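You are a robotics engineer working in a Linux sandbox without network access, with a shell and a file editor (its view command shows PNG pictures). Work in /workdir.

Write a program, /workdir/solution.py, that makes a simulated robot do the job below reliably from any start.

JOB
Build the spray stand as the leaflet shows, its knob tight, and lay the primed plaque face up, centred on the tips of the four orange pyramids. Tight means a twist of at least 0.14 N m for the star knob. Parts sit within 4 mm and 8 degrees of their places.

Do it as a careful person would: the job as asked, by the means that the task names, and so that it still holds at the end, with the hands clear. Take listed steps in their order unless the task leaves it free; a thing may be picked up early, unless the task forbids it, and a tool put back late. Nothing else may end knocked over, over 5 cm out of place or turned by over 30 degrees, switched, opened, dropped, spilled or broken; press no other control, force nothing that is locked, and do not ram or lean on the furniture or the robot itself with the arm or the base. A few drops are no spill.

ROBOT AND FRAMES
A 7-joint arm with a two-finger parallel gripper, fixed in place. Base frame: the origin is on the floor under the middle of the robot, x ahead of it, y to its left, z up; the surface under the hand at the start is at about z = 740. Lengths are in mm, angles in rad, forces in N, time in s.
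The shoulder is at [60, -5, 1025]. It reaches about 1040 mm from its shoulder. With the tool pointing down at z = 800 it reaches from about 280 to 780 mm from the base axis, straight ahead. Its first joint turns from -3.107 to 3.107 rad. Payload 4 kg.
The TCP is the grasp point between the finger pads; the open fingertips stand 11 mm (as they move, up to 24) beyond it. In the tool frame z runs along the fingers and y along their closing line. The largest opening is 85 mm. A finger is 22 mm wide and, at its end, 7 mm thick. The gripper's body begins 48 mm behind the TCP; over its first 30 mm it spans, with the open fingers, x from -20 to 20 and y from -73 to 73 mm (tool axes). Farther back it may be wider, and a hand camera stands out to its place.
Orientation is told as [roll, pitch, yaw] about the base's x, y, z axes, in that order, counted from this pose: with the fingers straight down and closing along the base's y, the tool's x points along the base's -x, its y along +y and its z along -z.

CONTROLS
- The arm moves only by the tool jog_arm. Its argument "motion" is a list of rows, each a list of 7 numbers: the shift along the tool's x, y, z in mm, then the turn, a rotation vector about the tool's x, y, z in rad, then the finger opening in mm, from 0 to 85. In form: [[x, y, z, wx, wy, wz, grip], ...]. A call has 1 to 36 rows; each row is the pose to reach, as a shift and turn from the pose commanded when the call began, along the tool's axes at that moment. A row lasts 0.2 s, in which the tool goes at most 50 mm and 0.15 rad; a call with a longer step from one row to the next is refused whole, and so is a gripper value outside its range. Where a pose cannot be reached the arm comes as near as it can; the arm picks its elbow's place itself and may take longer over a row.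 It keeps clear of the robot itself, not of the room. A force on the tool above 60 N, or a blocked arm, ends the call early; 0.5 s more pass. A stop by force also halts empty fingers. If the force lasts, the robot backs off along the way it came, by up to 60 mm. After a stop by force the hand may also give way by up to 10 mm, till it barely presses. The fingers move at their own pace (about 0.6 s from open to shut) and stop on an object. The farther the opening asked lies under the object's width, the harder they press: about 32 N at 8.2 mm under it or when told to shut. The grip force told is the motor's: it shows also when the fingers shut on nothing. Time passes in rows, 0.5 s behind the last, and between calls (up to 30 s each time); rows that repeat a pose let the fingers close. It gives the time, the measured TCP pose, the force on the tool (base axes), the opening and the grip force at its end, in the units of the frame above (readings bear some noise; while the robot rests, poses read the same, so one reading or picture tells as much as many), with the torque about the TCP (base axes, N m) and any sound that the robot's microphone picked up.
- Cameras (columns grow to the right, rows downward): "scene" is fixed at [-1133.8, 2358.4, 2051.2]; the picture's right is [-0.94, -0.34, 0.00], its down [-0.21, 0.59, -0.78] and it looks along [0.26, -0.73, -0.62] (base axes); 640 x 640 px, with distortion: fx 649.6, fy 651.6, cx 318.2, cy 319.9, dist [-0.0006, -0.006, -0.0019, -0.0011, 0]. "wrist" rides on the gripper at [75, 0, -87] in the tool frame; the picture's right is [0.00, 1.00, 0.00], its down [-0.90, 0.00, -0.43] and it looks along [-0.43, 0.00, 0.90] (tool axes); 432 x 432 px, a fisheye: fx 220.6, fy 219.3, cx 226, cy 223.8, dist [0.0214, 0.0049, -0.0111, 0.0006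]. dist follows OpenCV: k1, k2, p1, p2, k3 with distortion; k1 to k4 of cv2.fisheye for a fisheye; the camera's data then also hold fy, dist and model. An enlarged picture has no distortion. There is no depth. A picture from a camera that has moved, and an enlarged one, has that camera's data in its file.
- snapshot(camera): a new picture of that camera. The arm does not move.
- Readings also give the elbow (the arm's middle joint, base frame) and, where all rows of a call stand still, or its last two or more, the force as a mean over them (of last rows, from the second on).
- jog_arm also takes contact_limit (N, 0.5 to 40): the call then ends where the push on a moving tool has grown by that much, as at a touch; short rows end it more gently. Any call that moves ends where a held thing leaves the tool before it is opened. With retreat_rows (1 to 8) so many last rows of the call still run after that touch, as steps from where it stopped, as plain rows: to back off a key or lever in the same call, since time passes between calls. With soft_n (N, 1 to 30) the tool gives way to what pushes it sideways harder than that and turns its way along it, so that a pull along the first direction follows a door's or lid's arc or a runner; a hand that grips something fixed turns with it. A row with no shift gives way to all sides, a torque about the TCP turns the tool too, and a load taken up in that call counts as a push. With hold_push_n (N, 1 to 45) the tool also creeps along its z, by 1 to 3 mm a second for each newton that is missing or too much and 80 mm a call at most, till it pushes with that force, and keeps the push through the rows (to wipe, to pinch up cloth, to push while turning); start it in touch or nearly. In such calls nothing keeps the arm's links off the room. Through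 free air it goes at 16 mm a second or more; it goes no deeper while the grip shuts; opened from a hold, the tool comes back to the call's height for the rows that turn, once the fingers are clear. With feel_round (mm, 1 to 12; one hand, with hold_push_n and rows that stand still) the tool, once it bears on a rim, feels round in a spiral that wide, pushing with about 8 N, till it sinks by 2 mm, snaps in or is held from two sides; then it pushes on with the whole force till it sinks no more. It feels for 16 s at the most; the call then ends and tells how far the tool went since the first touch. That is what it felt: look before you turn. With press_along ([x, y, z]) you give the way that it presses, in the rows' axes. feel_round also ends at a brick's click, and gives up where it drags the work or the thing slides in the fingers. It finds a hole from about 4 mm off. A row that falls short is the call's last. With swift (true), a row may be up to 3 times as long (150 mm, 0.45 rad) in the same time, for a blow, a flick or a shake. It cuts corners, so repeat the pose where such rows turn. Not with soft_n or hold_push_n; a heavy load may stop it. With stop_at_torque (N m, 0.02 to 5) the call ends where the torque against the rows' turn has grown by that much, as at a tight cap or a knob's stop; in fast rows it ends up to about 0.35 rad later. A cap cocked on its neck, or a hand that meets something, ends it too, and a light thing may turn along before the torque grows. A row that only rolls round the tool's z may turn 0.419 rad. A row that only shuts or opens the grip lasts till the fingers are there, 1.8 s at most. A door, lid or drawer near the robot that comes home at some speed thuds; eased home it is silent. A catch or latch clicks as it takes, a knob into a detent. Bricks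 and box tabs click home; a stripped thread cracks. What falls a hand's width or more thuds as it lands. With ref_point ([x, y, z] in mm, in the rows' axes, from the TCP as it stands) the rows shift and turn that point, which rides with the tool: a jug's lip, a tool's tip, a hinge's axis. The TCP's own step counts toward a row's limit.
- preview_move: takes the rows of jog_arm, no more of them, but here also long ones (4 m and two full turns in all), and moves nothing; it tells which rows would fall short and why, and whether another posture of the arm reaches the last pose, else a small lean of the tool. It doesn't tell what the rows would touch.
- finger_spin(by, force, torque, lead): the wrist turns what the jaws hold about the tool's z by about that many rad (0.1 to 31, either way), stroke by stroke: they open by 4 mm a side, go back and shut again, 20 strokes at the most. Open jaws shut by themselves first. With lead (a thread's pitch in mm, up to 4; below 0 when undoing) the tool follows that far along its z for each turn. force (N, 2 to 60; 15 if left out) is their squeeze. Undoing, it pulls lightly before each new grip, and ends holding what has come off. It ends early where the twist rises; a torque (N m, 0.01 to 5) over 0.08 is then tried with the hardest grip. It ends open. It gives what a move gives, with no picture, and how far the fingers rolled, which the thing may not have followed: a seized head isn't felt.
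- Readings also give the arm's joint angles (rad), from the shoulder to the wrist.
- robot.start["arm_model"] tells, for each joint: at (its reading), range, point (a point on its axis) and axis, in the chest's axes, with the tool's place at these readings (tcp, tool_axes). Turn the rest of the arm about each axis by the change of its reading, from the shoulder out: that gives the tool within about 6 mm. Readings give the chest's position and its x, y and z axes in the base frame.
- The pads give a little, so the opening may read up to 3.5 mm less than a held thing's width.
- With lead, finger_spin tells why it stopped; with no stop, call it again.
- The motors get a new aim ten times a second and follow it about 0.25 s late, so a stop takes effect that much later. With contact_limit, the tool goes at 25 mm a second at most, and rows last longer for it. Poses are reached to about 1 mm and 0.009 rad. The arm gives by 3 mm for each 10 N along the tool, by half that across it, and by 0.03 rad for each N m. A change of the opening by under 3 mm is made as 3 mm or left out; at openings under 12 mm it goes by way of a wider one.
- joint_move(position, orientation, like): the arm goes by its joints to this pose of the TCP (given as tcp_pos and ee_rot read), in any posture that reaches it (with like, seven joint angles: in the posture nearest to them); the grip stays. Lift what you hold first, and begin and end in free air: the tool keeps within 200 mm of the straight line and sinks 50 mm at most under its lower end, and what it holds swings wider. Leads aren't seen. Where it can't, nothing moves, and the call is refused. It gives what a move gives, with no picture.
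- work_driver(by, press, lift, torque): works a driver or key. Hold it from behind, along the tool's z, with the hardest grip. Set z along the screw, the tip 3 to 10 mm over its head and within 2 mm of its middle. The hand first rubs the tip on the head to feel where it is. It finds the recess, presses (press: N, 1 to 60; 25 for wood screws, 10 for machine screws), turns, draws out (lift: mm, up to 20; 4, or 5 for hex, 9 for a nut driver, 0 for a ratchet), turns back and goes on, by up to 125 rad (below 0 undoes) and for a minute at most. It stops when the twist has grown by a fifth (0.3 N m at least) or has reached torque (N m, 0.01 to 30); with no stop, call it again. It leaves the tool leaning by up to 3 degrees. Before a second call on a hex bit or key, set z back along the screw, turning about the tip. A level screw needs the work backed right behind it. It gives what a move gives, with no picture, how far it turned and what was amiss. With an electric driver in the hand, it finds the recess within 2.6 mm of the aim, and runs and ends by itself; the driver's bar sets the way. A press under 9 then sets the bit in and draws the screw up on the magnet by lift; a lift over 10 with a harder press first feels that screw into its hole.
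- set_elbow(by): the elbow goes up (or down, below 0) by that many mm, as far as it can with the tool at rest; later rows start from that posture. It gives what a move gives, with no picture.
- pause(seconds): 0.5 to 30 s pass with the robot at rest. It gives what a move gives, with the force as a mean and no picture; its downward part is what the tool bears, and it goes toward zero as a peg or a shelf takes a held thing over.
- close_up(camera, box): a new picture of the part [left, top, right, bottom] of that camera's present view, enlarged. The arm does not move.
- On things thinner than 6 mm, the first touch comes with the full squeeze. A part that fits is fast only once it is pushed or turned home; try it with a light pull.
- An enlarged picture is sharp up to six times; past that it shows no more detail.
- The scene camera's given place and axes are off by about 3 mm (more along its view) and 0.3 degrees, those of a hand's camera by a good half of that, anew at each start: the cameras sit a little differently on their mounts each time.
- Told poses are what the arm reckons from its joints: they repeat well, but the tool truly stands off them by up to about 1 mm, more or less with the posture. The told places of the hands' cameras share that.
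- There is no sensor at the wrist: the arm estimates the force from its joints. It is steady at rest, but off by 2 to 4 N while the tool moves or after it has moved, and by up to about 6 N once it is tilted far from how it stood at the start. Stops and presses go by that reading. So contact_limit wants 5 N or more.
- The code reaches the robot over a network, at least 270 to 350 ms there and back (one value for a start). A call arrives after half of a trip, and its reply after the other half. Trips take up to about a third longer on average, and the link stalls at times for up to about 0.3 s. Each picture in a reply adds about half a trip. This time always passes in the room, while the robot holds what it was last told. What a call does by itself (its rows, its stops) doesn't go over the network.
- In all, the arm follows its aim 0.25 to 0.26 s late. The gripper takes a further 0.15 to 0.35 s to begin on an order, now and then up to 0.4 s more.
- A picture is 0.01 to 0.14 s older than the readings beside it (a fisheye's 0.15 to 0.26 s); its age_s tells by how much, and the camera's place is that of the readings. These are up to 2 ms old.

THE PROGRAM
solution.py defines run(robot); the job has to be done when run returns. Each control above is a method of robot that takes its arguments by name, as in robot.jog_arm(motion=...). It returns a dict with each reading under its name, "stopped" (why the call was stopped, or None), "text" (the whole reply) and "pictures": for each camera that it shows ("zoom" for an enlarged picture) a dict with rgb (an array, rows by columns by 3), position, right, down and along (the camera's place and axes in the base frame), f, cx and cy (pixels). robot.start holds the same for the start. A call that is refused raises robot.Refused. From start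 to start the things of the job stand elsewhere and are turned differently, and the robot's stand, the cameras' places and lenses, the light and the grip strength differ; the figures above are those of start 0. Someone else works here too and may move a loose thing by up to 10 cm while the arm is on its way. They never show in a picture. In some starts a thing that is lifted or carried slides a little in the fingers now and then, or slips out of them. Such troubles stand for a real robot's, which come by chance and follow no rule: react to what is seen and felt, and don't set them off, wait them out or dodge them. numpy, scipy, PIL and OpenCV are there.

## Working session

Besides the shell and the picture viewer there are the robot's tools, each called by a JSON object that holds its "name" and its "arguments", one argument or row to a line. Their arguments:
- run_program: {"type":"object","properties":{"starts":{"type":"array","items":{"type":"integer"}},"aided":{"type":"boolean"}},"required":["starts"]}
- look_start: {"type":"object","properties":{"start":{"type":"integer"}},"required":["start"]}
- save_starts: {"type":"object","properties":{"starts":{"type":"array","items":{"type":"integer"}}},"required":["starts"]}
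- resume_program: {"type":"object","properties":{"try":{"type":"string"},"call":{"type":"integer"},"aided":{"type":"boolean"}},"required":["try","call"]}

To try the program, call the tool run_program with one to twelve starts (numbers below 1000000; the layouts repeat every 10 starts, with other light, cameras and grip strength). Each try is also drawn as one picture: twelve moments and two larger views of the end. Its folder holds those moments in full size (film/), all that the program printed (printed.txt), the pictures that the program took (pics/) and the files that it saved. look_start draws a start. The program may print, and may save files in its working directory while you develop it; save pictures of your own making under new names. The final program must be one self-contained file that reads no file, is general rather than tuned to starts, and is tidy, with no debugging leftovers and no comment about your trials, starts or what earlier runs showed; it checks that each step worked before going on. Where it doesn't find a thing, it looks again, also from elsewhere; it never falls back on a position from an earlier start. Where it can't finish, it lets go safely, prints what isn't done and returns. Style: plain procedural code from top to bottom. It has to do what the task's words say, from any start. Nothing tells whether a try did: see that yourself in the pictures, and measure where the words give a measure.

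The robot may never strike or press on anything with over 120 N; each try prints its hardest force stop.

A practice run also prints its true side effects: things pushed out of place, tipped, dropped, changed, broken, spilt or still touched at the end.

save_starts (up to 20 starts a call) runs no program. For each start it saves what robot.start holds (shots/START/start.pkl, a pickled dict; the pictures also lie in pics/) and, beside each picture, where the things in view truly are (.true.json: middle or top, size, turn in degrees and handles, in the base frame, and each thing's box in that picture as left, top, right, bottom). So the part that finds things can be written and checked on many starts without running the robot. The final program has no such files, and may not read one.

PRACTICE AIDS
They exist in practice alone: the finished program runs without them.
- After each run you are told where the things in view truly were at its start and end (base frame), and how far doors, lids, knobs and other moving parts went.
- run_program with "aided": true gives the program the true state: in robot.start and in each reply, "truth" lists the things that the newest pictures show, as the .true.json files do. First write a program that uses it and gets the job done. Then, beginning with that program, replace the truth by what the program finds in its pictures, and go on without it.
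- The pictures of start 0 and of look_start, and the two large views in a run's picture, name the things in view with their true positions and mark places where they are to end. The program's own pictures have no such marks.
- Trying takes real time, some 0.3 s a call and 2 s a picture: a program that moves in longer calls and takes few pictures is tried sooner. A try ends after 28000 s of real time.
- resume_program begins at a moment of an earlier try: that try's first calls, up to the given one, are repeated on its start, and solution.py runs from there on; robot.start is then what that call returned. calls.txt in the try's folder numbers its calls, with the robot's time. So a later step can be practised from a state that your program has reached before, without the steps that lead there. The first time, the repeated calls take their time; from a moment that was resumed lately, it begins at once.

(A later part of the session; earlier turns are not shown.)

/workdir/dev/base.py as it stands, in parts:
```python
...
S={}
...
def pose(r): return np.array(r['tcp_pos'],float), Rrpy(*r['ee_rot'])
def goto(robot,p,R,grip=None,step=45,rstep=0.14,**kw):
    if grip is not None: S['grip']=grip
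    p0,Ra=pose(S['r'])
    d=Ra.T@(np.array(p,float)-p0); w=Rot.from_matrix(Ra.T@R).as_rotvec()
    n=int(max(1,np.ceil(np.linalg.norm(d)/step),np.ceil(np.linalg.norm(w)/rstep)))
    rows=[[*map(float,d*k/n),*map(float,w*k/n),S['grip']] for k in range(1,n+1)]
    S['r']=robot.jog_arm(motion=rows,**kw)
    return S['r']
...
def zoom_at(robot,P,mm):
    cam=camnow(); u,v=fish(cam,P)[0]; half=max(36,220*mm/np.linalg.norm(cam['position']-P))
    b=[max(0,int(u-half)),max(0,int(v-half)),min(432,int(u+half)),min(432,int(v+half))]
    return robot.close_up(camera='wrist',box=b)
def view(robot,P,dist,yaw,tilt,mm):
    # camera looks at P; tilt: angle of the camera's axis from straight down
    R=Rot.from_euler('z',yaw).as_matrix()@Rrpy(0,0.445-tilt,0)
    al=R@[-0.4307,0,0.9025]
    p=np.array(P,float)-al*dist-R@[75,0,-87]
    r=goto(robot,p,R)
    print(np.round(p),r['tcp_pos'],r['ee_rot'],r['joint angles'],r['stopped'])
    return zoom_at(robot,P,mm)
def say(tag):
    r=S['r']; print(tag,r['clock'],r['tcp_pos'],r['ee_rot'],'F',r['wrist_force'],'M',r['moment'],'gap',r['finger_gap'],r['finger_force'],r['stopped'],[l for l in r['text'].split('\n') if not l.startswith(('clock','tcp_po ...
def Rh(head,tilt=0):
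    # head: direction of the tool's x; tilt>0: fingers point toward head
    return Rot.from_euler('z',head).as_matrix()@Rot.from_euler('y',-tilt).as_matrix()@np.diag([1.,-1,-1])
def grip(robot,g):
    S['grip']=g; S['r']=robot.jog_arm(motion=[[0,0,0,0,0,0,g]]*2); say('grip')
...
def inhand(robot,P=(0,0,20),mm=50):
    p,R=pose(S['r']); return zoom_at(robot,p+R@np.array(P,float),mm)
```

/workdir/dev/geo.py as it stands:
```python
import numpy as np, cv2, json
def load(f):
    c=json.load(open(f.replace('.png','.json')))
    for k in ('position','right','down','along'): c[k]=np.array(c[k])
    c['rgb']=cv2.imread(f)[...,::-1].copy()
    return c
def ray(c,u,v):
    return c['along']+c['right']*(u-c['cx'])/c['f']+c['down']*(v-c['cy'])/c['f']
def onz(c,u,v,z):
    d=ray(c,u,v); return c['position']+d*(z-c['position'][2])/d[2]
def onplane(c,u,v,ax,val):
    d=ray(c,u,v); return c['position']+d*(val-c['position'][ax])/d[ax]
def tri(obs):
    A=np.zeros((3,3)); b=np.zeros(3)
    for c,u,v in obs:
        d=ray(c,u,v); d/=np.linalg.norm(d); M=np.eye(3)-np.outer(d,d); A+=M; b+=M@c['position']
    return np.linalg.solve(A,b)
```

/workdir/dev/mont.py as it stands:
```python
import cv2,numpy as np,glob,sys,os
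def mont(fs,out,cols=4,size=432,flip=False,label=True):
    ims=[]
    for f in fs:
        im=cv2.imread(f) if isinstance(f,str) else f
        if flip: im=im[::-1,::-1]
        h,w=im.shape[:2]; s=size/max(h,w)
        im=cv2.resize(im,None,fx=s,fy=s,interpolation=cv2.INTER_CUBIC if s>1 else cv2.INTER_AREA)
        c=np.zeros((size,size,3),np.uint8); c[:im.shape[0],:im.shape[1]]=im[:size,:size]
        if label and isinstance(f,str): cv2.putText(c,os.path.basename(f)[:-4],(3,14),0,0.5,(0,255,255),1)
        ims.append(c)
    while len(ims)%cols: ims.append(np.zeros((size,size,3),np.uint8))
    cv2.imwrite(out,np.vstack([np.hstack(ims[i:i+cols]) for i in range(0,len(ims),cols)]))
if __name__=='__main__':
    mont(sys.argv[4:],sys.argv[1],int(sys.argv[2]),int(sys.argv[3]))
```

View /workdir/pics/a.png

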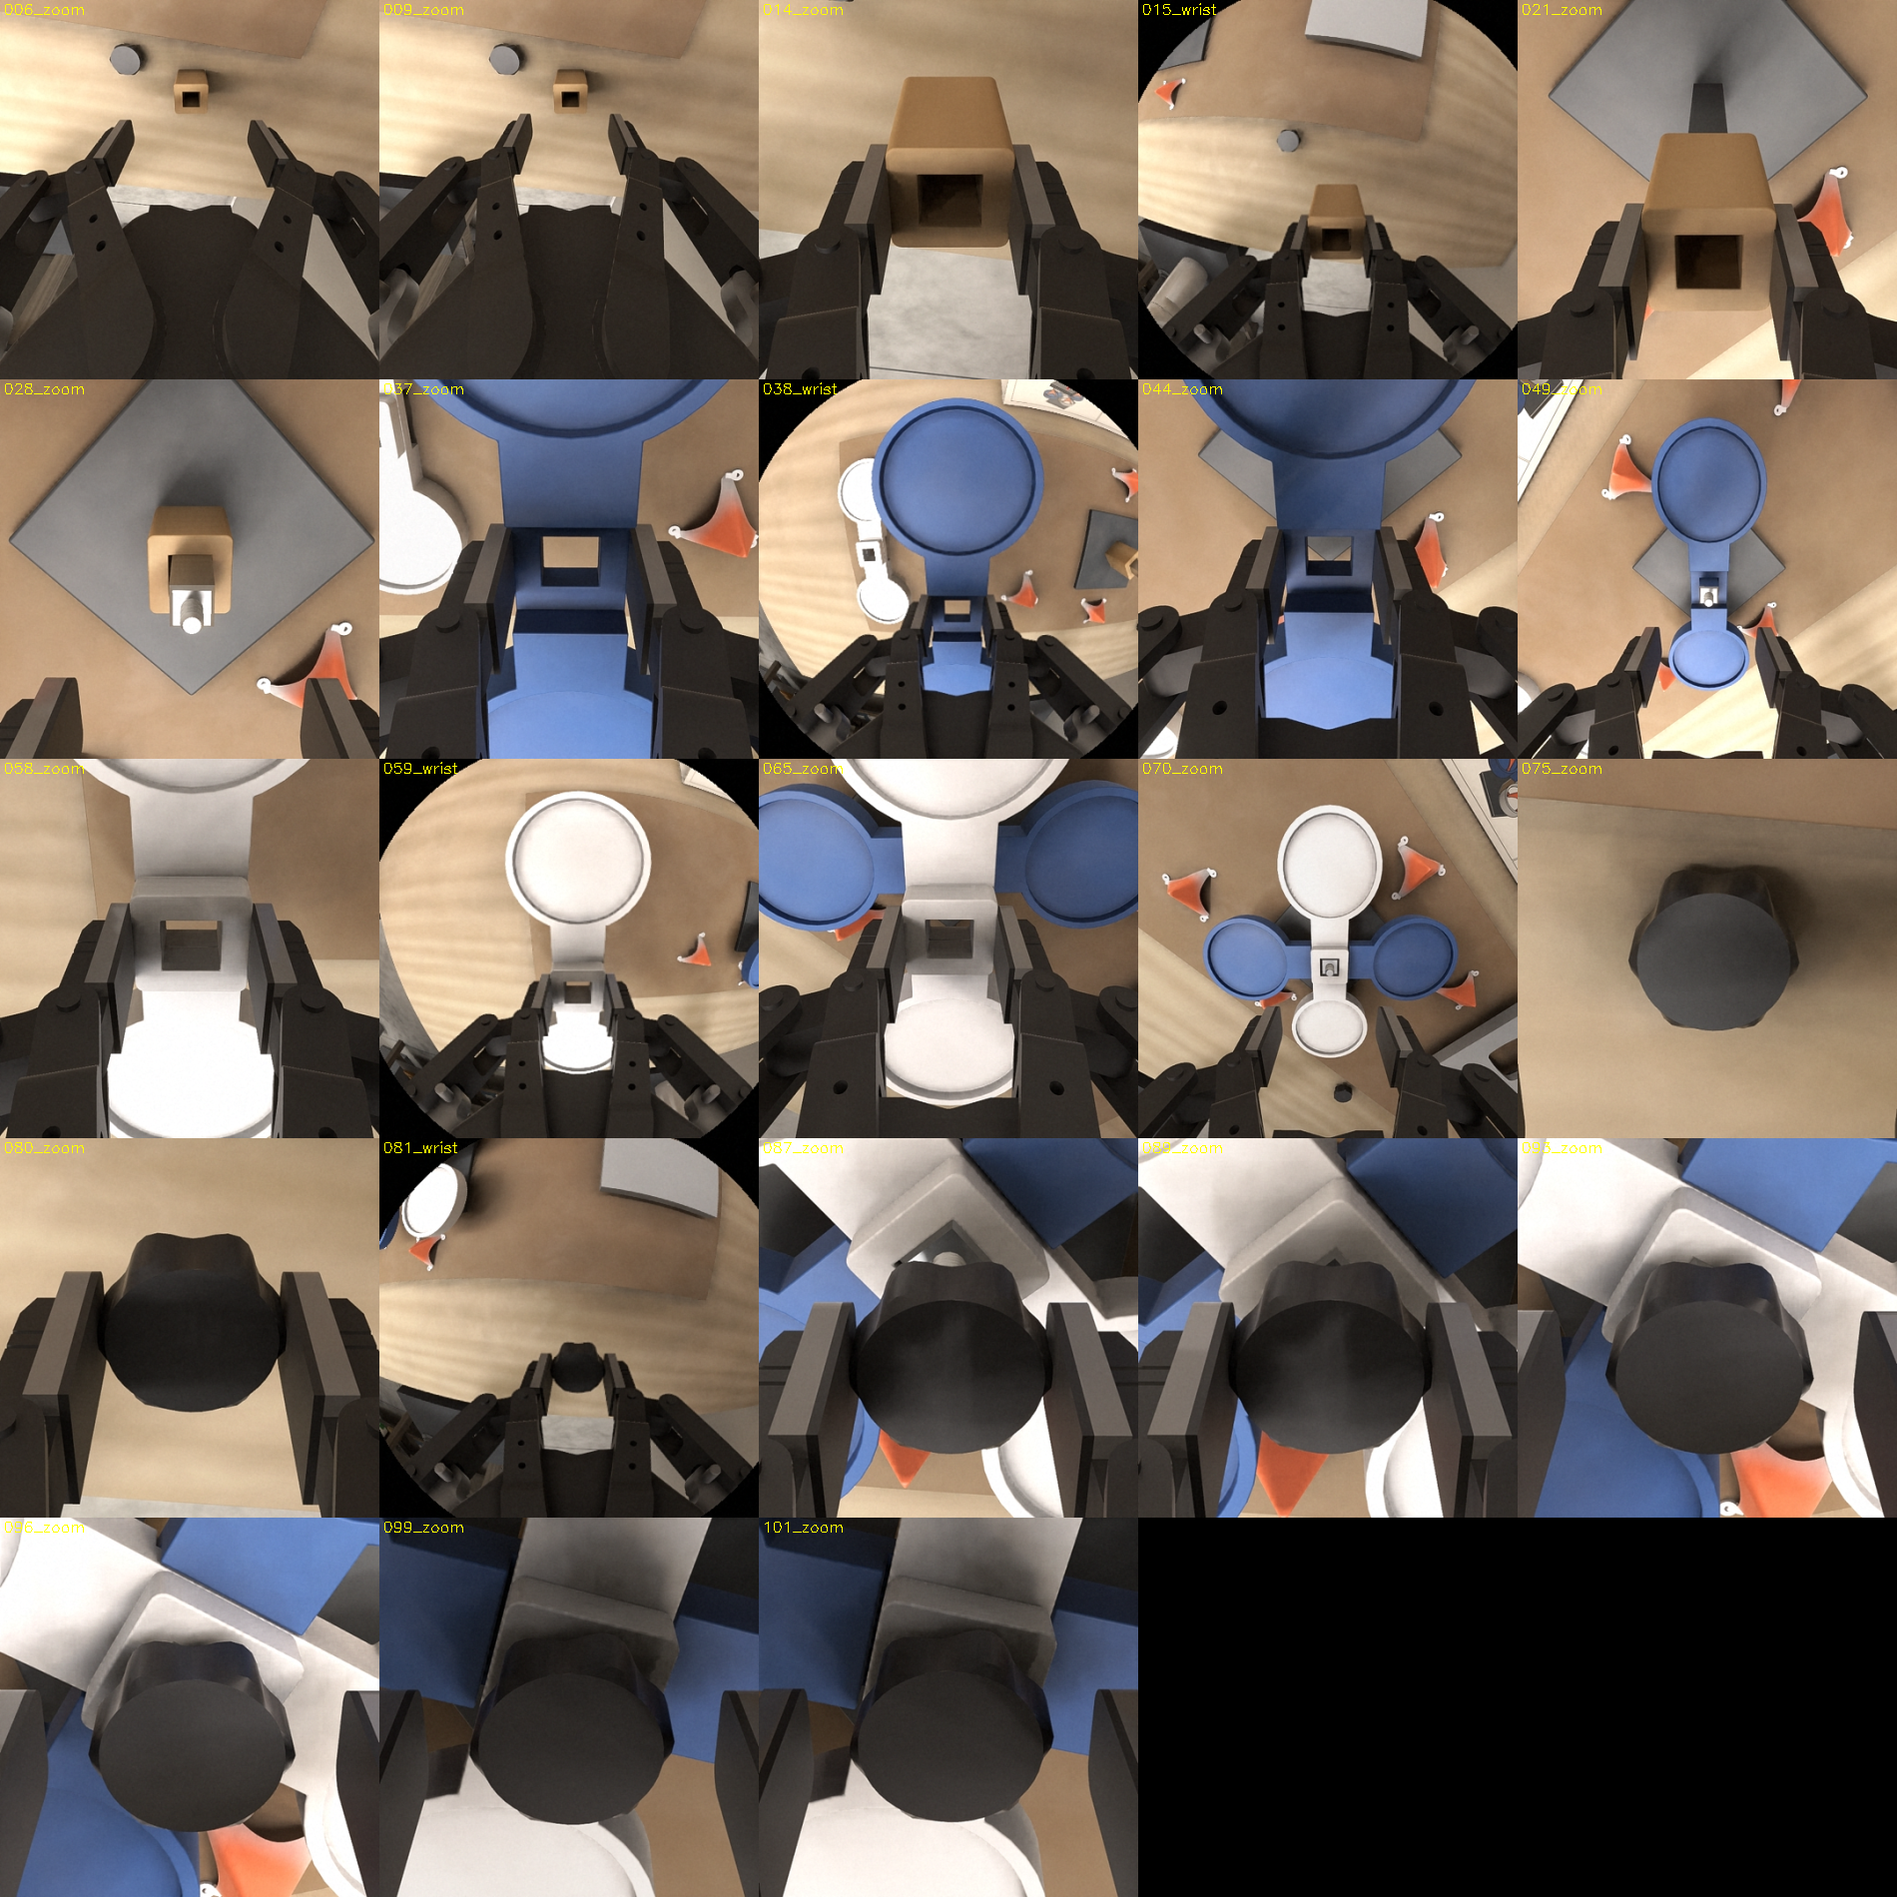

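```bash
cd /workdir; cat dev/base.py > solution.py; cat >> solution.py <<'EOF'
def run(robot):
    S['r']=robot.start; S['grip']=85
    pi=np.pi; d=np.radians
    p,R=pose(S['r'])
    goto(robot,p+[0,0,80],R)
    S['r']=r=robot.joint_move(position=[480,-50,980],orientation=[0,0,np.pi],like=[-0.1,0.5,0,1.4,0,1.2,0.1])
    P=[709,-222,775]
    view(robot,P,200,pi,0.0,45)
    view(robot,P,200,pi-0.6,0.6,45)
    goto(robot,[600,-200,980],Rh(0))
    P=[512,-47,775]
    view(robot,P,220,pi,0.0,45)
    view(robot,P,200,pi/2,0.9,45)
    view(robot,P,200,pi/2,1.2,45)
    goto(robot,[480,-47,980],Rh(0))
    view(robot,P,200,-pi/2,0.9,45)
    view(robot,P,200,-pi/2,1.2,45)
    goto(robot,[480,-47,980],Rh(0))
    goto(robot,[450,-300,940],Rh(0))
    view(robot,[620,-360,770],250,pi/2,1.25,110)
    goto(robot,[450,-300,940],Rh(0))
    goto(robot,[450,-360,830],Rh(pi*0.9,-0.6))
    zoom_at(robot,[620,-360,770],100)
EOF
```

```text
(no output)
```

{"name": "resume_program", "arguments": {
  "try": "006_start1",
  "call": 80
}}

```text
start 1: the program ran to its end; ended at 368 s after 25 calls; force stops 0; side effects: none; picture: runs/007_start1/film.png
truly, at the start (base frame, mm): square column middle [416.0, -354.0, 765.0], turned -171.0 degrees; blue cross arm middle [627.0, 205.0, 765.0], turned 0.0 degrees; white cross arm middle [627.0, 320.0, 771.0], turned 0.0 degrees; orange pyramid middle [552.0, 108.0, 778.0], turned 120.0 degrees; orange pyramid middle [512.0, -47.0, 778.0], turned -174.0 degrees; orange pyramid middle [709.0, -222.0, 778.0], turned 15.0 degrees; orange pyramid middle [747.0, -63.0, 778.0], turned -157.0 degrees; primed plaque middle [672.0, -360.0, 784.0], turned -90.0 degrees; star knob middle [436.0, -277.0, 749.0], turned 95.0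 degrees; stand foot middle [627.0, -50.0, 807.0], turned -90.0 degrees; spray kit board middle [627.0, -50.0, 757.0], turned -90.0 degrees; spray stand leaflet middle [928.0, -61.0, 873.0], turned -89.0 degrees
truly, at the end (base frame, mm): square column middle [628.0, -50.0, 790.0], turned 135.0 degrees; blue cross arm middle [628.0, -50.0, 825.0], turned -43.0 degrees; white cross arm middle [628.0, -50.0, 831.0], turned 45.0 degrees; orange pyramid middle [552.0, 108.0, 778.0], turned 120.0 degrees; orange pyramid middle [512.0, -47.0, 778.0], turned -174.0 degrees; orange pyramid middle [709.0, -222.0, 778.0], turned 15.0 degrees; orange pyramid middle [747.0, -63.0, 778.0], turned -157.0 degrees; primed plaque middle [672.0, -360.0, 784.0], turned -90.0 degrees; star knob middle [627.0, -50.0, 856.0], turned 95.0 degrees; packing board middle [507.0, -265.0, 607.0], turned -90.0 degrees; stand foot middle [627.0, -50.0, 807.0], turned -90.0 degrees; spray kit board middle [627.0, -50.0, 757.0], turned -90.0 degrees
truly, parts that move: brown carton back bottom flap turns from 90 (shut) to 0 (open) degrees: 0 at the start, 0 to 0 on the way, 0 at the end; brown carton front bottom flap turns from 90 (shut) to 0 (open) degrees: 0 at the start, 0 to 0 on the way, 0 at the end; brown carton left bottom flap turns from 90 (shut) to 0 (open) degrees: 0 at the start, 0 to 0 on the way, 0 at the end
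[ 679. -222.  864.] [678.8, -221.0, 863.5] [-0.002, 0.447, 3.141] [-0.604, 0.77, -0.298, 1.478, 0.049, 0.506, 0.391] None
[ 730. -236.  866.] [721.6, -233.5, 865.0] [-0.026, -0.063, 2.628] [-0.354, 1.347, 0.192, 0.037, -0.227, 1.817, -0.161] None
[482. -47. 884.] [481.4, -47.9, 885.3] [-0.005, 0.447, 3.138] [-0.218, 0.293, -0.056, 2.274, -0.419, 0.148, 0.567] None
[512. -98. 854.] [511.9, -97.4, 854.1] [0.003, -0.45, 1.571] [-0.216, 0.738, 0.424, 1.604, -0.7, 1.229, -0.623] None
[ 512. -119.  835.] [514.1, -116.4, 841.1] [-0.038, -0.766, 1.608] [-0.464, 0.925, 0.309, 1.435, -0.801, 1.478, -0.464] None
[512.   4. 854.] [511.0, 4.6, 852.8] [-0.004, -0.457, -1.569] [0.279, 0.656, -0.031, 1.724, 0.552, 0.988, 0.904] None
[512.  25. 835.] [514.0, 22.4, 841.0] [0.03, -0.757, -1.6] [0.539, 0.829, 0.099, 1.63, 0.661, 1.157, 0.672] None
[ 620. -483.  843.] [527.7, -383.9, 895.6] [-0.175, -0.354, 2.48] [-0.745, 1.258, 0.152, 0.222, -0.295, 2.032, 0.045] None
```

```bash
cd /workdir; python3 dev/mont.py pics/a.png 3 560 $(ls runs/007_start1/pics/*zoom.png | tail -9)
```

```text
(no output)
```

View /workdir/pics/a.png

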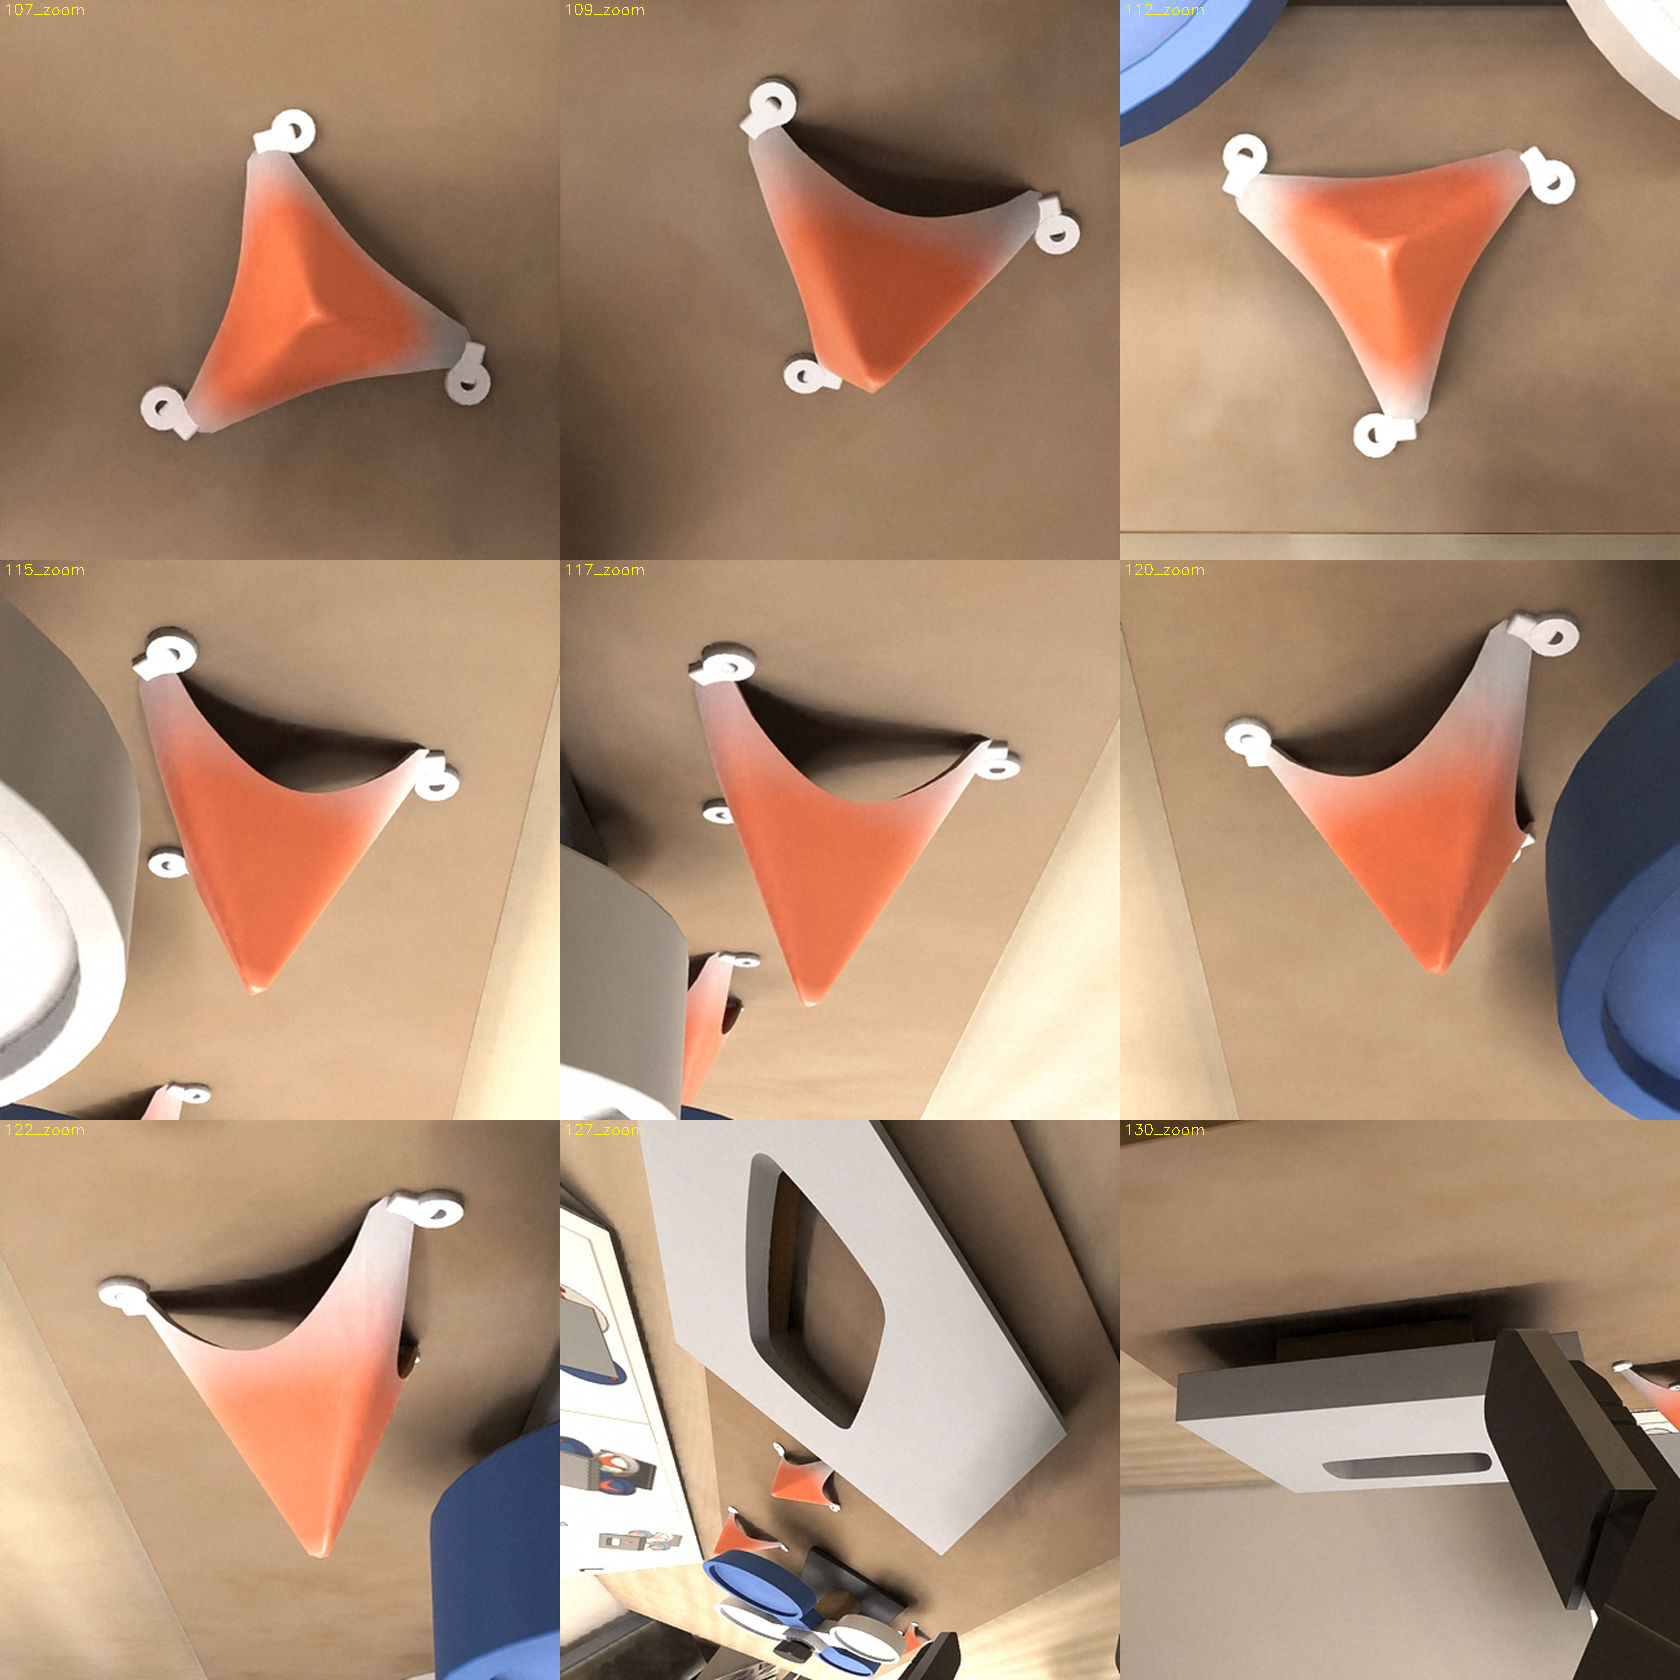

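```bash
cd /workdir; python3 - <<'EOF'
import sys; sys.path.insert(0,'dev')
from geo import *
np.set_printoptions(precision=2,suppress=True)
L=lambda n: load(f'runs/007_start1/pics/{n:03d}_zoom.png')
s=432/560
def o(n,u,v): return (L(n),(u%560+.5)*s-.5,(v%560+.5)*s-.5)
apex=tri([o(112,1386,250),o(115,256,992),o(117,810,1003),o(120,1438,972),o(122,319,1556)]); print('apex',apex)
def pol(p): 
    d=p-apex; return np.array([np.hypot(d[0],d[1]),np.degrees(np.arctan2(d[1],d[0])),p[2]-755])
for u,v in [(1245,156),(1553,182),(1376,436)]: print('ring',pol(onz(*o(112,u,v),757)))
print('ring r',np.linalg.norm(onz(*o(112,1223,156),757)-onz(*o(112,1267,156),757))/2,np.linalg.norm(onz(*o(112,1237,156),757)-onz(*o(112,1253,156),757))/2)
print('ringtri',pol(tri([o(112,1553,182),o(115,171,654),o(117,730,663)])),pol(tri([o(112,1245,156),o(120,1556,637),o(122,439,1210)])))
for u,v in [(1416,418),(1417,438),(1396,439),(1397,418)]: print('tab',pol(onz(*o(112,u,v),759)))
for u,v in [(1429,413),(1418,423),(1386,410),(1512,150),(1523,155),(1530,186),(1238,207),(1236,195),(1260,174)]: print('leg',pol(onz(*o(112,u,v),756)))
print('arch',pol(tri([o(112,1463,285),o(115,305,792)])),pol(tri([o(112,1322,298),o(120,1358,776)])))
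for u,v in [(1388,300),(1395,350)]: print('ridge',pol(onz(*o(112,u,v),780)))
a2=tri([o(107,314,316),o(109,873,391)]); print(a2)
apex=a2
for u,v in [(293,131),(468,383),(162,408)]: print('ring',pol(onz(*o(107,u,v),757)))
EOF
```

```text
apex [517.15 -44.3  802.66]
ring [31.97 55.46  2.  ]
ring [ 32.18 -65.57   2.  ]
ring [ 32.62 175.15   2.  ]
ring r 3.977490499196008 1.446360177777971
ringtri [ 31.95 -65.51   2.57] [32.44 54.13  2.03]
tab [  29.41 -171.27    4.  ]
tab [  32.98 -171.92    4.  ]
tab [  32.83 -178.47    4.  ]
tab [  29.08 -177.91    4.  ]
leg [  29.27 -166.5     1.  ]
leg [  30.66 -170.92    1.  ]
leg [ 27.92 178.02   1.  ]
leg [ 29.19 -48.86   1.  ]
leg [ 30.16 -52.66   1.  ]
leg [ 28.23 -63.34   1.  ]
leg [29.17 72.08  1.  ]
leg [30.24 68.36  1.  ]
leg [28.06 57.8   1.  ]
arch [  14.09 -118.23   18.01] [ 14.96 130.18  18.71]
ridge [  7.71 178.9   25.  ]
ridge [  15.9  -176.47   25.  ]
[ 704.64 -225.47  804.04]
ring [32.25  3.67  2.  ]
ring [  32.71 -114.71    2.  ]
ring [ 31.67 125.03   2.  ]
```

```bash
cd /workdir; cat dev/base.py > solution.py; cat >> solution.py <<'EOF'
def run(robot):
    S['r']=robot.start; S['grip']=85
    pi=np.pi; d=np.radians
    p,R=pose(S['r'])
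    goto(robot,p+[0,0,80],R)
    S['r']=r=robot.joint_move(position=[480,-50,980],orientation=[0,0,np.pi],like=[-0.1,0.5,0,1.4,0,1.2,0.1])
    for ap,psi,mode,h,g in [([704.5,-225.5],15,'A',22,0),([704.5,-225.5],15,'A',12,0),([704.5,-225.5],15,'A',22,22),([704.5,-225.5],15,'B',22,0)]:
        u=np.array([np.cos(d(psi)),np.sin(d(psi)),0])
        if mode=='A': R=Rh(d(psi-90)); c=np.array([*ap,755+h+24.])+u*6.15*(47-h)/47
        else: R=Rh(d(psi)); c=np.array([*ap,755+h+24.])-u*4
        print(mode,h,g)
        goto(robot,[*c[:2],980],R,grip=55)
        goto(robot,c+[0,0,50],R); inhand(robot,(0,0,80),50)
        goto(robot,c,R,contact_limit=8); say('down')
        grip(robot,g); inhand(robot,(0,0,25),50)
        goto(robot,c+[0,0,40],R); say('up'); inhand(robot,(0,0,25),50)
        S['r']=robot.pause(seconds=8); say('pause'); inhand(robot,(0,0,25),50)
        goto(robot,c,R,contact_limit=6); say('down')
        grip(robot,55)
        goto(robot,c+[0,0,60],R)
EOF
```

```text
(no output)
```

{"name": "resume_program", "arguments": {
  "try": "006_start1",
  "call": 80
}}

```text
start 1: the program ran to its end; ended at 429 s after 54 calls; force stops 0; side effects: none; picture: runs/008_start1/film.png
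truly, at the start (base frame, mm): square column middle [416.0, -354.0, 765.0], turned -171.0 degrees; blue cross arm middle [627.0, 205.0, 765.0], turned 0.0 degrees; white cross arm middle [627.0, 320.0, 771.0], turned 0.0 degrees; orange pyramid middle [552.0, 108.0, 778.0], turned 120.0 degrees; orange pyramid middle [512.0, -47.0, 778.0], turned -174.0 degrees; orange pyramid middle [709.0, -222.0, 778.0], turned 15.0 degrees; orange pyramid middle [747.0, -63.0, 778.0], turned -157.0 degrees; primed plaque middle [672.0, -360.0, 784.0], turned -90.0 degrees; star knob middle [436.0, -277.0, 749.0], turned 95.0 degrees; stand foot middle [627.0, -50.0, 807.0], turned -90.0 degrees; spray kit board middle [627.0, -50.0, 757.0], turned -90.0 degrees; spray stand leaflet middle [928.0, -61.0, 873.0], turned -89.0 degrees
truly, at the end (base frame, mm): square column middle [628.0, -50.0, 790.0], turned 135.0 degrees; blue cross arm middle [627.0, -50.0, 825.0], turned -45.0 degrees; white cross arm middle [627.0, -50.0, 831.0], turned 45.0 degrees; orange pyramid middle [552.0, 108.0, 778.0], turned 120.0 degrees; orange pyramid middle [512.0, -47.0, 778.0], turned -174.0 degrees; orange pyramid middle [712.0, -223.0, 778.0], turned 2.0 degrees; orange pyramid middle [747.0, -63.0, 778.0], turned -157.0 degrees; primed plaque middle [672.0, -360.0, 784.0], turned -90.0 degrees; star knob middle [627.0, -50.0, 856.0], turned 95.0 degrees; stand foot middle [627.0, -50.0, 807.0], turned -90.0 degrees; spray kit board middle [627.0, -50.0, 757.0], turned -90.0 degrees; spray stand leaflet middle [928.0, -61.0, 873.0], turned -89.0 degrees; packing board middle [507.0, -265.0, 607.0], turned -90.0 degrees; award kit board middle [637.0, -50.0, 527.0], turned -90.0 degrees
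truly, parts that move: brown carton back bottom flap turns from 90 (shut) to 0 (open) degrees: 0 at the start, 0 to 0 on the way, 0 at the end; brown carton front bottom flap turns from 90 (shut) to 0 (open) degrees: 0 at the start, 0 to 0 on the way, 0 at the end
ow lies on the row's line, as far along as the tool got"]
grip 373.8 [708.7, -224.7, 801.7] [0.002, -0.002, 1.835] F [-1.6, 1.5, 1.2] M [-0.45, -0.28, 0.17] gap 55.4 0.0 None ['mean force: [-1.61, 1.56, 1.32]']
A 22 22
down 381.9 [706.7, -224.1, 799.1] [0.0, -0.002, 1.834] F [-0.4, 1.2, -0.7] M [-0.25, -0.32, 0.22] gap 55.4 0.1 None []
grip 383.8 [706.7, -225.2, 802.5] [-0.002, 0.002, 1.834] F [-1.7, 2.1, 4.3] M [-0.42, -0.1, 0.08] gap 24.4 8.7 None ['mean force: [-1.64, 1.8, 2.27]']
up 385.6 [708.7, -223.6, 839.4] [-0.002, 0.0, 1.834] F [-1.3, 0.3, -0.9] M [-0.14, -0.35, 0.14] gap 22.8 2.4 stopped in row 1: the held thing left the tool; the commanded pose is now the measured one ['stopped in row 1: the held thing left the tool; the commanded pose is now the measured one']
pause 395.2 [708.4, -223.6, 839.3] [0.0, -0.002, 1.834] F [-1.6, 0.6, -0.8] M [-0.15, -0.38, 0.14] gap 22.8 3.0 None ['mean force: [-1.56, 0.62, -0.69]']
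down 398.2 [708.3, -225.1, 804.5] [-0.002, 0.0, 1.834] F [-0.7, 1.6, 2.8] M [-0.36, 0.0, 0.25] gap 22.4 2.3 None []
grip 400.3 [707.9, -225.1, 804.5] [0.0, 0.002, 1.834] F [1.3, 1.8, -1.6] M [-0.31, 0.05, 0.24] gap 55.1 0.0 None ['mean force: [1.13, 1.81, -1.31]']
B 22 0
down 410.0 [700.8, -226.7, 800.1] [0.005, 0.0, -2.881] F [0.9, -0.3, -1.0] M [0.02, 0.0, 0.16] gap 55.1 0.1 None []
grip 412.1 [703.2, -226.7, 810.5] [0.01, 0.011, -2.88] F [0.1, 1.3, 9.0] M [-0.08, -0.13, -0.15] gap 16.8 41.8 None ['mean force: [0.59, 0.57, 4.48]']
up 413.9 [698.4, -226.7, 831.6] [-0.009, -0.016, -2.88] F [-1.0, 0.9, -2.3] M [-0.12, -0.34, 0.04] gap 0.0 34.0 stopped in row 1: the held thing left the tool; the commanded pose is now the measured one ['stopped in row 1: the held thing left the tool; the commanded pose is now the measured one']
pause 423.3 [698.4, -226.7, 831.5] [-0.009, -0.016, -2.88] F [-0.7, 1.2, -2.5] M [-0.18, -0.27, 0.06] gap 0.0 33.8 None ['mean force: [-0.63, 1.16, -2.52]']
down 425.4 [698.9, -227.1, 825.9] [-0.009, -0.007, -2.88] F [-1.9, -0.1, 0.5] M [0.06, -0.35, 0.18] gap 0.0 33.6 stopped in row 1: the force on the tool changed by as much as was asked; the commanded pose now lies on the row's line, as far along as the tool got ["stopped in row 1: the force on the tool changed by as much as was asked; the commanded pose now lies on the row's line, as far along as the tool got"]
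grip 427.3 [698.8, -226.6, 825.3] [-0.005, -0.009, -2.88] F [-0.9, 0.2, 0.0] M [-0.05, -0.26, 0.15] gap 55.1 0.0 None ['mean force: [-0.69, 0.55, 0.3]']
```

```bash
cd /workdir; python3 dev/mont.py pics/a.png 4 400 $(ls runs/008_start1/pics/*zoom.png | tail -16); cut -c1-170 runs/008_start1/printed.txt
```

```text
A 22 0
down 329.9 [707.7, -224.9, 801.5] [-0.004, 0.0, 1.835] F [0.5, 0.8, -1.3] M [-0.12, -0.16, 0.09] gap 55.1 0.1 None []
grip 331.6 [708.5, -226.8, 808.4] [-0.009, 0.005, 1.834] F [-3.3, 0.7, 8.3] M [-0.2, -0.36, -0.08] gap 18.5 41.9 None ['mean force: [-1.68, 0.77, 3.94]']
up 333.3 [707.4, -223.8, 833.5] [0.007, -0.004, 1.826] F [-1.4, 0.4, 0.3] M [-0.12, -0.4, 0.16] gap 0.0 33.5 stopped in row 1: the held thing left the tool; the commanded
pause 342.8 [707.4, -223.8, 833.5] [0.009, -0.004, 1.826] F [-1.4, 0.5, 0.1] M [-0.14, -0.41, 0.15] gap 0.0 33.6 None ['mean force: [-1.4, 0.43, 0.17]']
down 345.0 [707.3, -224.0, 825.9] [0.009, -0.006, 1.826] F [-1.5, 1.2, 1.8] M [-0.21, -0.3, 0.17] gap 0.0 34.4 stopped in row 1: the force on the tool changed by as much 
grip 346.9 [707.0, -223.8, 825.7] [0.007, -0.003, 1.827] F [-0.7, 1.0, -1.1] M [-0.16, -0.12, 0.14] gap 55.4 0.1 None ['mean force: [-0.53, 0.85, -0.1]']
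A 12 0
down 355.3 [709.0, -224.4, 790.0] [0.004, -0.002, 1.834] F [-2.4, 1.1, -0.4] M [-0.29, -0.41, 0.23] gap 55.4 0.2 None []
grip 357.4 [710.2, -223.6, 795.1] [-0.006, 0.0, 1.84] F [-2.3, 3.3, 3.0] M [-0.29, -0.49, -0.03] gap 33.3 40.3 None ['mean force: [-2.19, 2.47, 1.79]']
up 359.6 [707.6, -225.2, 826.3] [0.009, 0.0, 1.826] F [-0.1, 0.3, -1.1] M [-0.12, -0.26, 0.31] gap 30.7 39.5 None []
pause 369.1 [707.6, -225.2, 826.3] [0.009, 0.0, 1.826] F [-0.2, 0.2, -1.0] M [-0.11, -0.27, 0.31] gap 30.7 39.7 None ['mean force: [-0.18, 0.27, -1.05]']
down 371.9 [708.6, -224.7, 801.7] [0.002, -0.002, 1.835] F [-1.9, 1.8, 1.8] M [-0.45, -0.28, 0.18] gap 30.7 40.2 stopped in row 1: the force on the tool changed by as muc
grip 373.8 [708.7, -224.7, 801.7] [0.002, -0.002, 1.835] F [-1.6, 1.5, 1.2] M [-0.45, -0.28, 0.17] gap 55.4 0.0 None ['mean force: [-1.61, 1.56, 1.32]']
A 22 22
down 381.9 [706.7, -224.1, 799.1] [0.0, -0.002, 1.834] F [-0.4, 1.2, -0.7] M [-0.25, -0.32, 0.22] gap 55.4 0.1 None []
grip 383.8 [706.7, -225.2, 802.5] [-0.002, 0.002, 1.834] F [-1.7, 2.1, 4.3] M [-0.42, -0.1, 0.08] gap 24.4 8.7 None ['mean force: [-1.64, 1.8, 2.27]']
up 385.6 [708.7, -223.6, 839.4] [-0.002, 0.0, 1.834] F [-1.3, 0.3, -0.9] M [-0.14, -0.35, 0.14] gap 22.8 2.4 stopped in row 1: the held thing left the tool; the commanded
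pause 395.2 [708.4, -223.6, 839.3] [0.0, -0.002, 1.834] F [-1.6, 0.6, -0.8] M [-0.15, -0.38, 0.14] gap 22.8 3.0 None ['mean force: [-1.56, 0.62, -0.69]']
down 398.2 [708.3, -225.1, 804.5] [-0.002, 0.0, 1.834] F [-0.7, 1.6, 2.8] M [-0.36, 0.0, 0.25] gap 22.4 2.3 None []
grip 400.3 [707.9, -225.1, 804.5] [0.0, 0.002, 1.834] F [1.3, 1.8, -1.6] M [-0.31, 0.05, 0.24] gap 55.1 0.0 None ['mean force: [1.13, 1.81, -1.31]']
B 22 0
down 410.0 [700.8, -226.7, 800.1] [0.005, 0.0, -2.881] F [0.9, -0.3, -1.0] M [0.02, 0.0, 0.16] gap 55.1 0.1 None []
grip 412.1 [703.2, -226.7, 810.5] [0.01, 0.011, -2.88] F [0.1, 1.3, 9.0] M [-0.08, -0.13, -0.15] gap 16.8 41.8 None ['mean force: [0.59, 0.57, 4.48]']
up 413.9 [698.4, -226.7, 831.6] [-0.009, -0.016, -2.88] F [-1.0, 0.9, -2.3] M [-0.12, -0.34, 0.04] gap 0.0 34.0 stopped in row 1: the held thing left the tool; the comman
pause 423.3 [698.4, -226.7, 831.5] [-0.009, -0.016, -2.88] F [-0.7, 1.2, -2.5] M [-0.18, -0.27, 0.06] gap 0.0 33.8 None ['mean force: [-0.63, 1.16, -2.52]']
down 425.4 [698.9, -227.1, 825.9] [-0.009, -0.007, -2.88] F [-1.9, -0.1, 0.5] M [0.06, -0.35, 0.18] gap 0.0 33.6 stopped in row 1: the force on the tool changed by as muc
grip 427.3 [698.8, -226.6, 825.3] [-0.005, -0.009, -2.88] F [-0.9, 0.2, 0.0] M [-0.05, -0.26, 0.15] gap 55.1 0.0 None ['mean force: [-0.69, 0.55, 0.3]']
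```

View /workdir/pics/a.png

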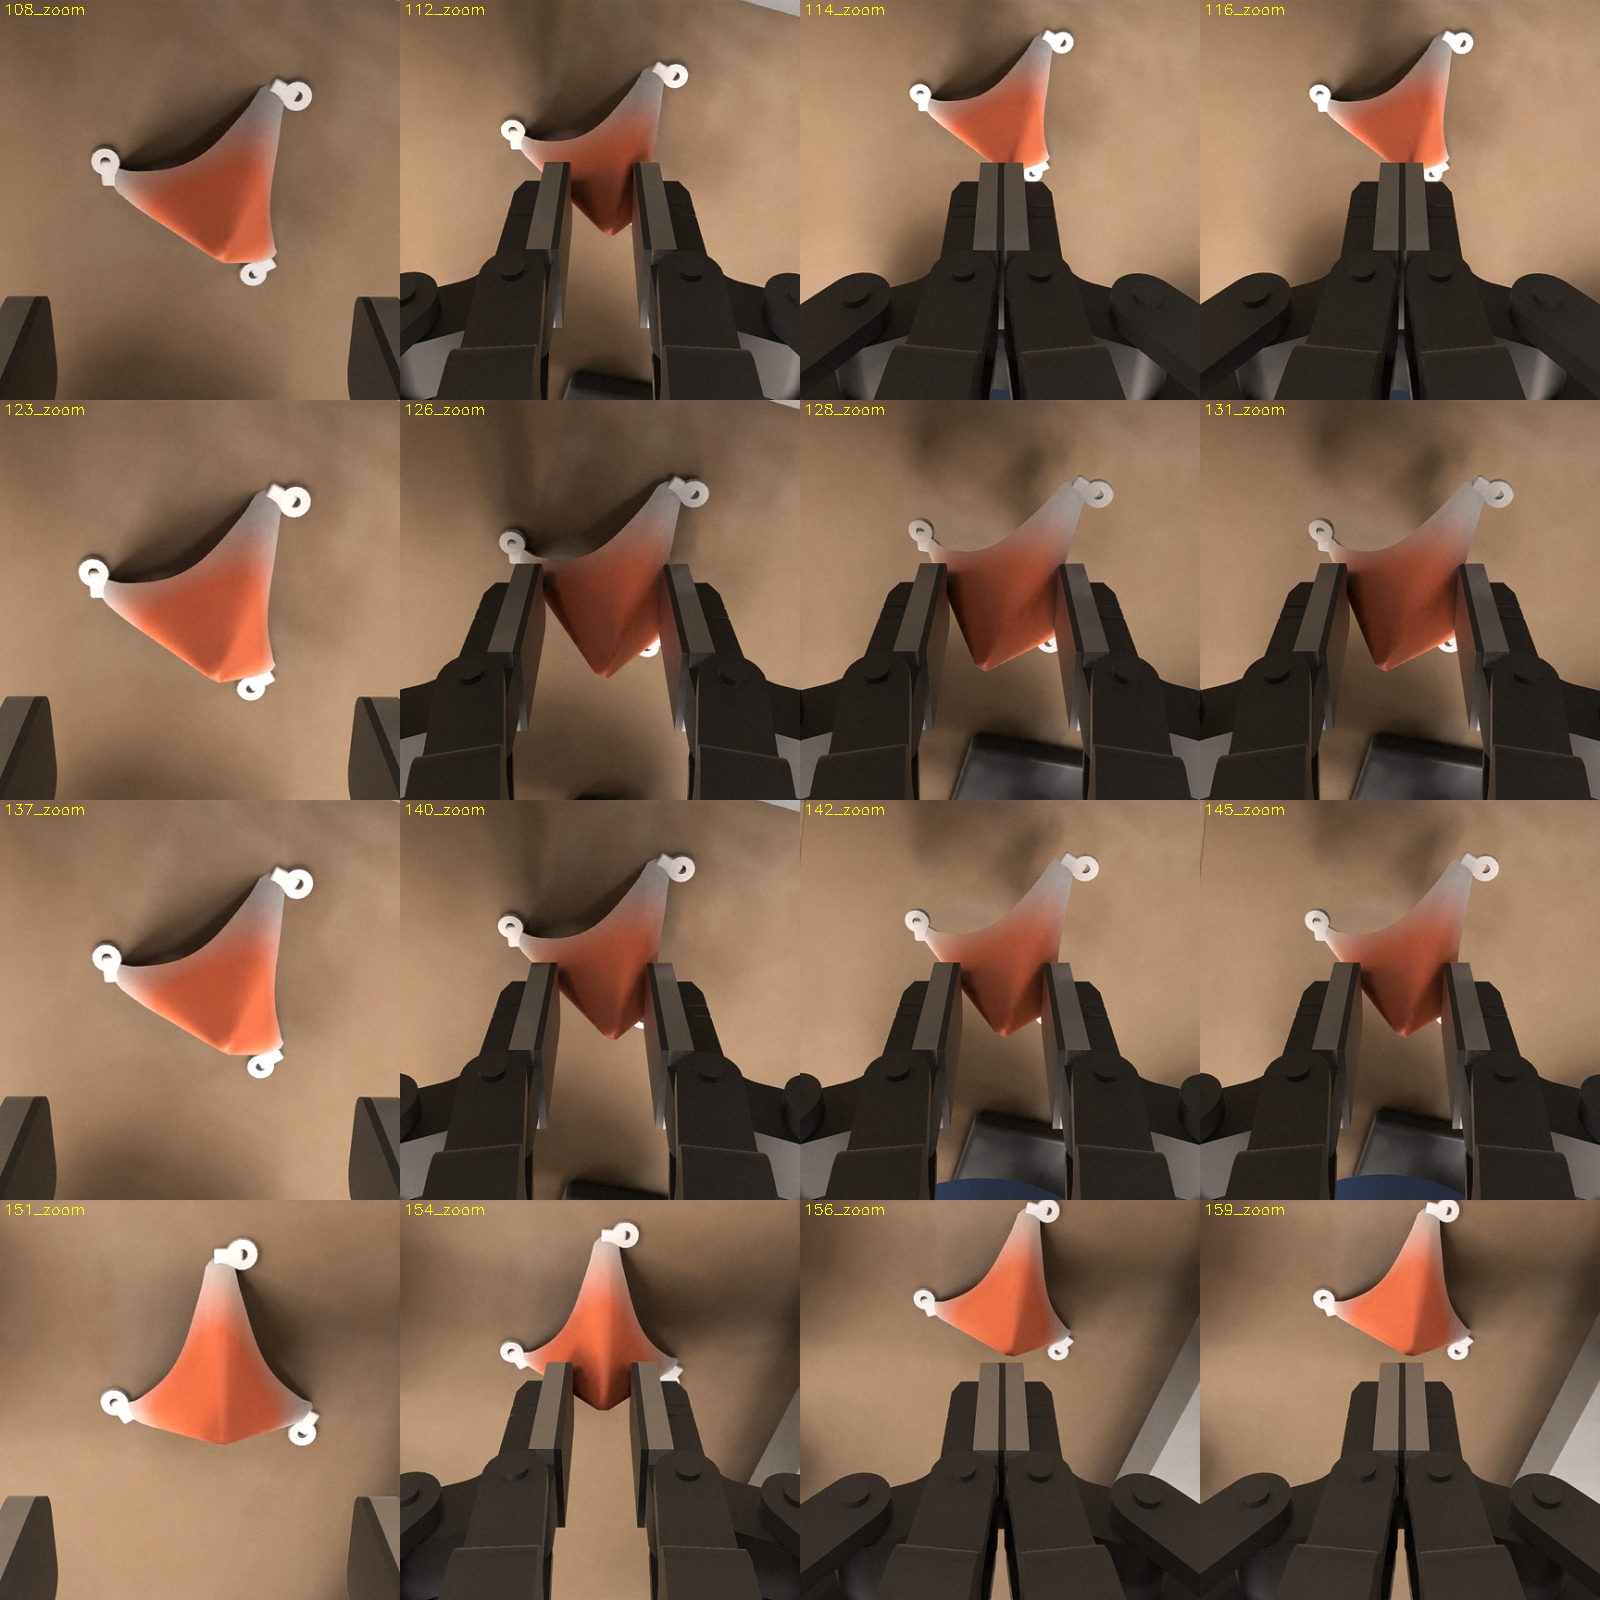

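```bash
cd /workdir; cat dev/base.py > solution.py; cat >> solution.py <<'EOF'
def pyr_tool(ap,psi,tau,side,depth,w=27.3):
    u=np.array([np.cos(psi),np.sin(psi),0]); up=np.array([0,0,1.])
    z=u*np.sin(tau)-up*np.cos(tau); n=u*np.cos(tau)+up*np.sin(tau)
    y=n*side; R=np.stack([np.cross(y,z),y,z],1)
    arch=np.array(ap,float)-13.5*u+18*up
    return arch+n*w/2+z*(depth-24),R
def run(robot):
    S['r']=robot.start; S['grip']=85
    pi=np.pi; d=np.radians
    p,R=pose(S['r'])
    goto(robot,p+[0,0,80],R)
    S['r']=r=robot.joint_move(position=[480,-50,980],orientation=[0,0,np.pi],like=[-0.1,0.5,0,1.4,0,1.2,0.1])
    for ap,psi,tau,side,depth,g,w in [([704.5,-225.5,755],15,32.5,1,7,0,27.3),([704.5,-225.5,755],15,32.5,-1,9,0,27.3),([704.5,-225.5,755],15,20,1,7,0,30)]:
        c,R=pyr_tool(ap,d(psi),d(tau),side,depth,w); z=R[:,2]
        print(tau,side,depth,c)
        goto(robot,[600,-225,950],Rh(0),grip=42)
        goto(robot,c-z*90,R); inhand(robot,(0,0,110),50)
        goto(robot,c-z*30,R)
        goto(robot,c,R,contact_limit=8); say('down'); inhand(robot,(0,0,25),50)
        grip(robot,g); inhand(robot,(0,0,25),50)
        goto(robot,c+[0,0,40],R); say('up')
        S['r']=robot.pause(seconds=8); say('pause'); inhand(robot,(0,0,25),50)
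        goto(robot,c,R,contact_limit=6); say('down')
        grip(robot,42)
        goto(robot,c-z*70,R)
    # plaque
    goto(robot,[560,-250,930],Rh(0),grip=55)
    R=Rh(0,d(20)); z=R[:,2]; c=np.array([672+27,-360+56.7,777])-z*24
    goto(robot,c-z*70,R); inhand(robot,(0,0,90),110)
    goto(robot,c,R,contact_limit=8); say('down')
    grip(robot,0); inhand(robot,(0,0,25),110)
    goto(robot,c+[0,0,40],R); say('up'); inhand(robot,(0,0,25),110)
    S['r']=robot.pause(seconds=8); say('pause'); robot.snapshot(camera='wrist')
EOF
```

```text
(no output)
```

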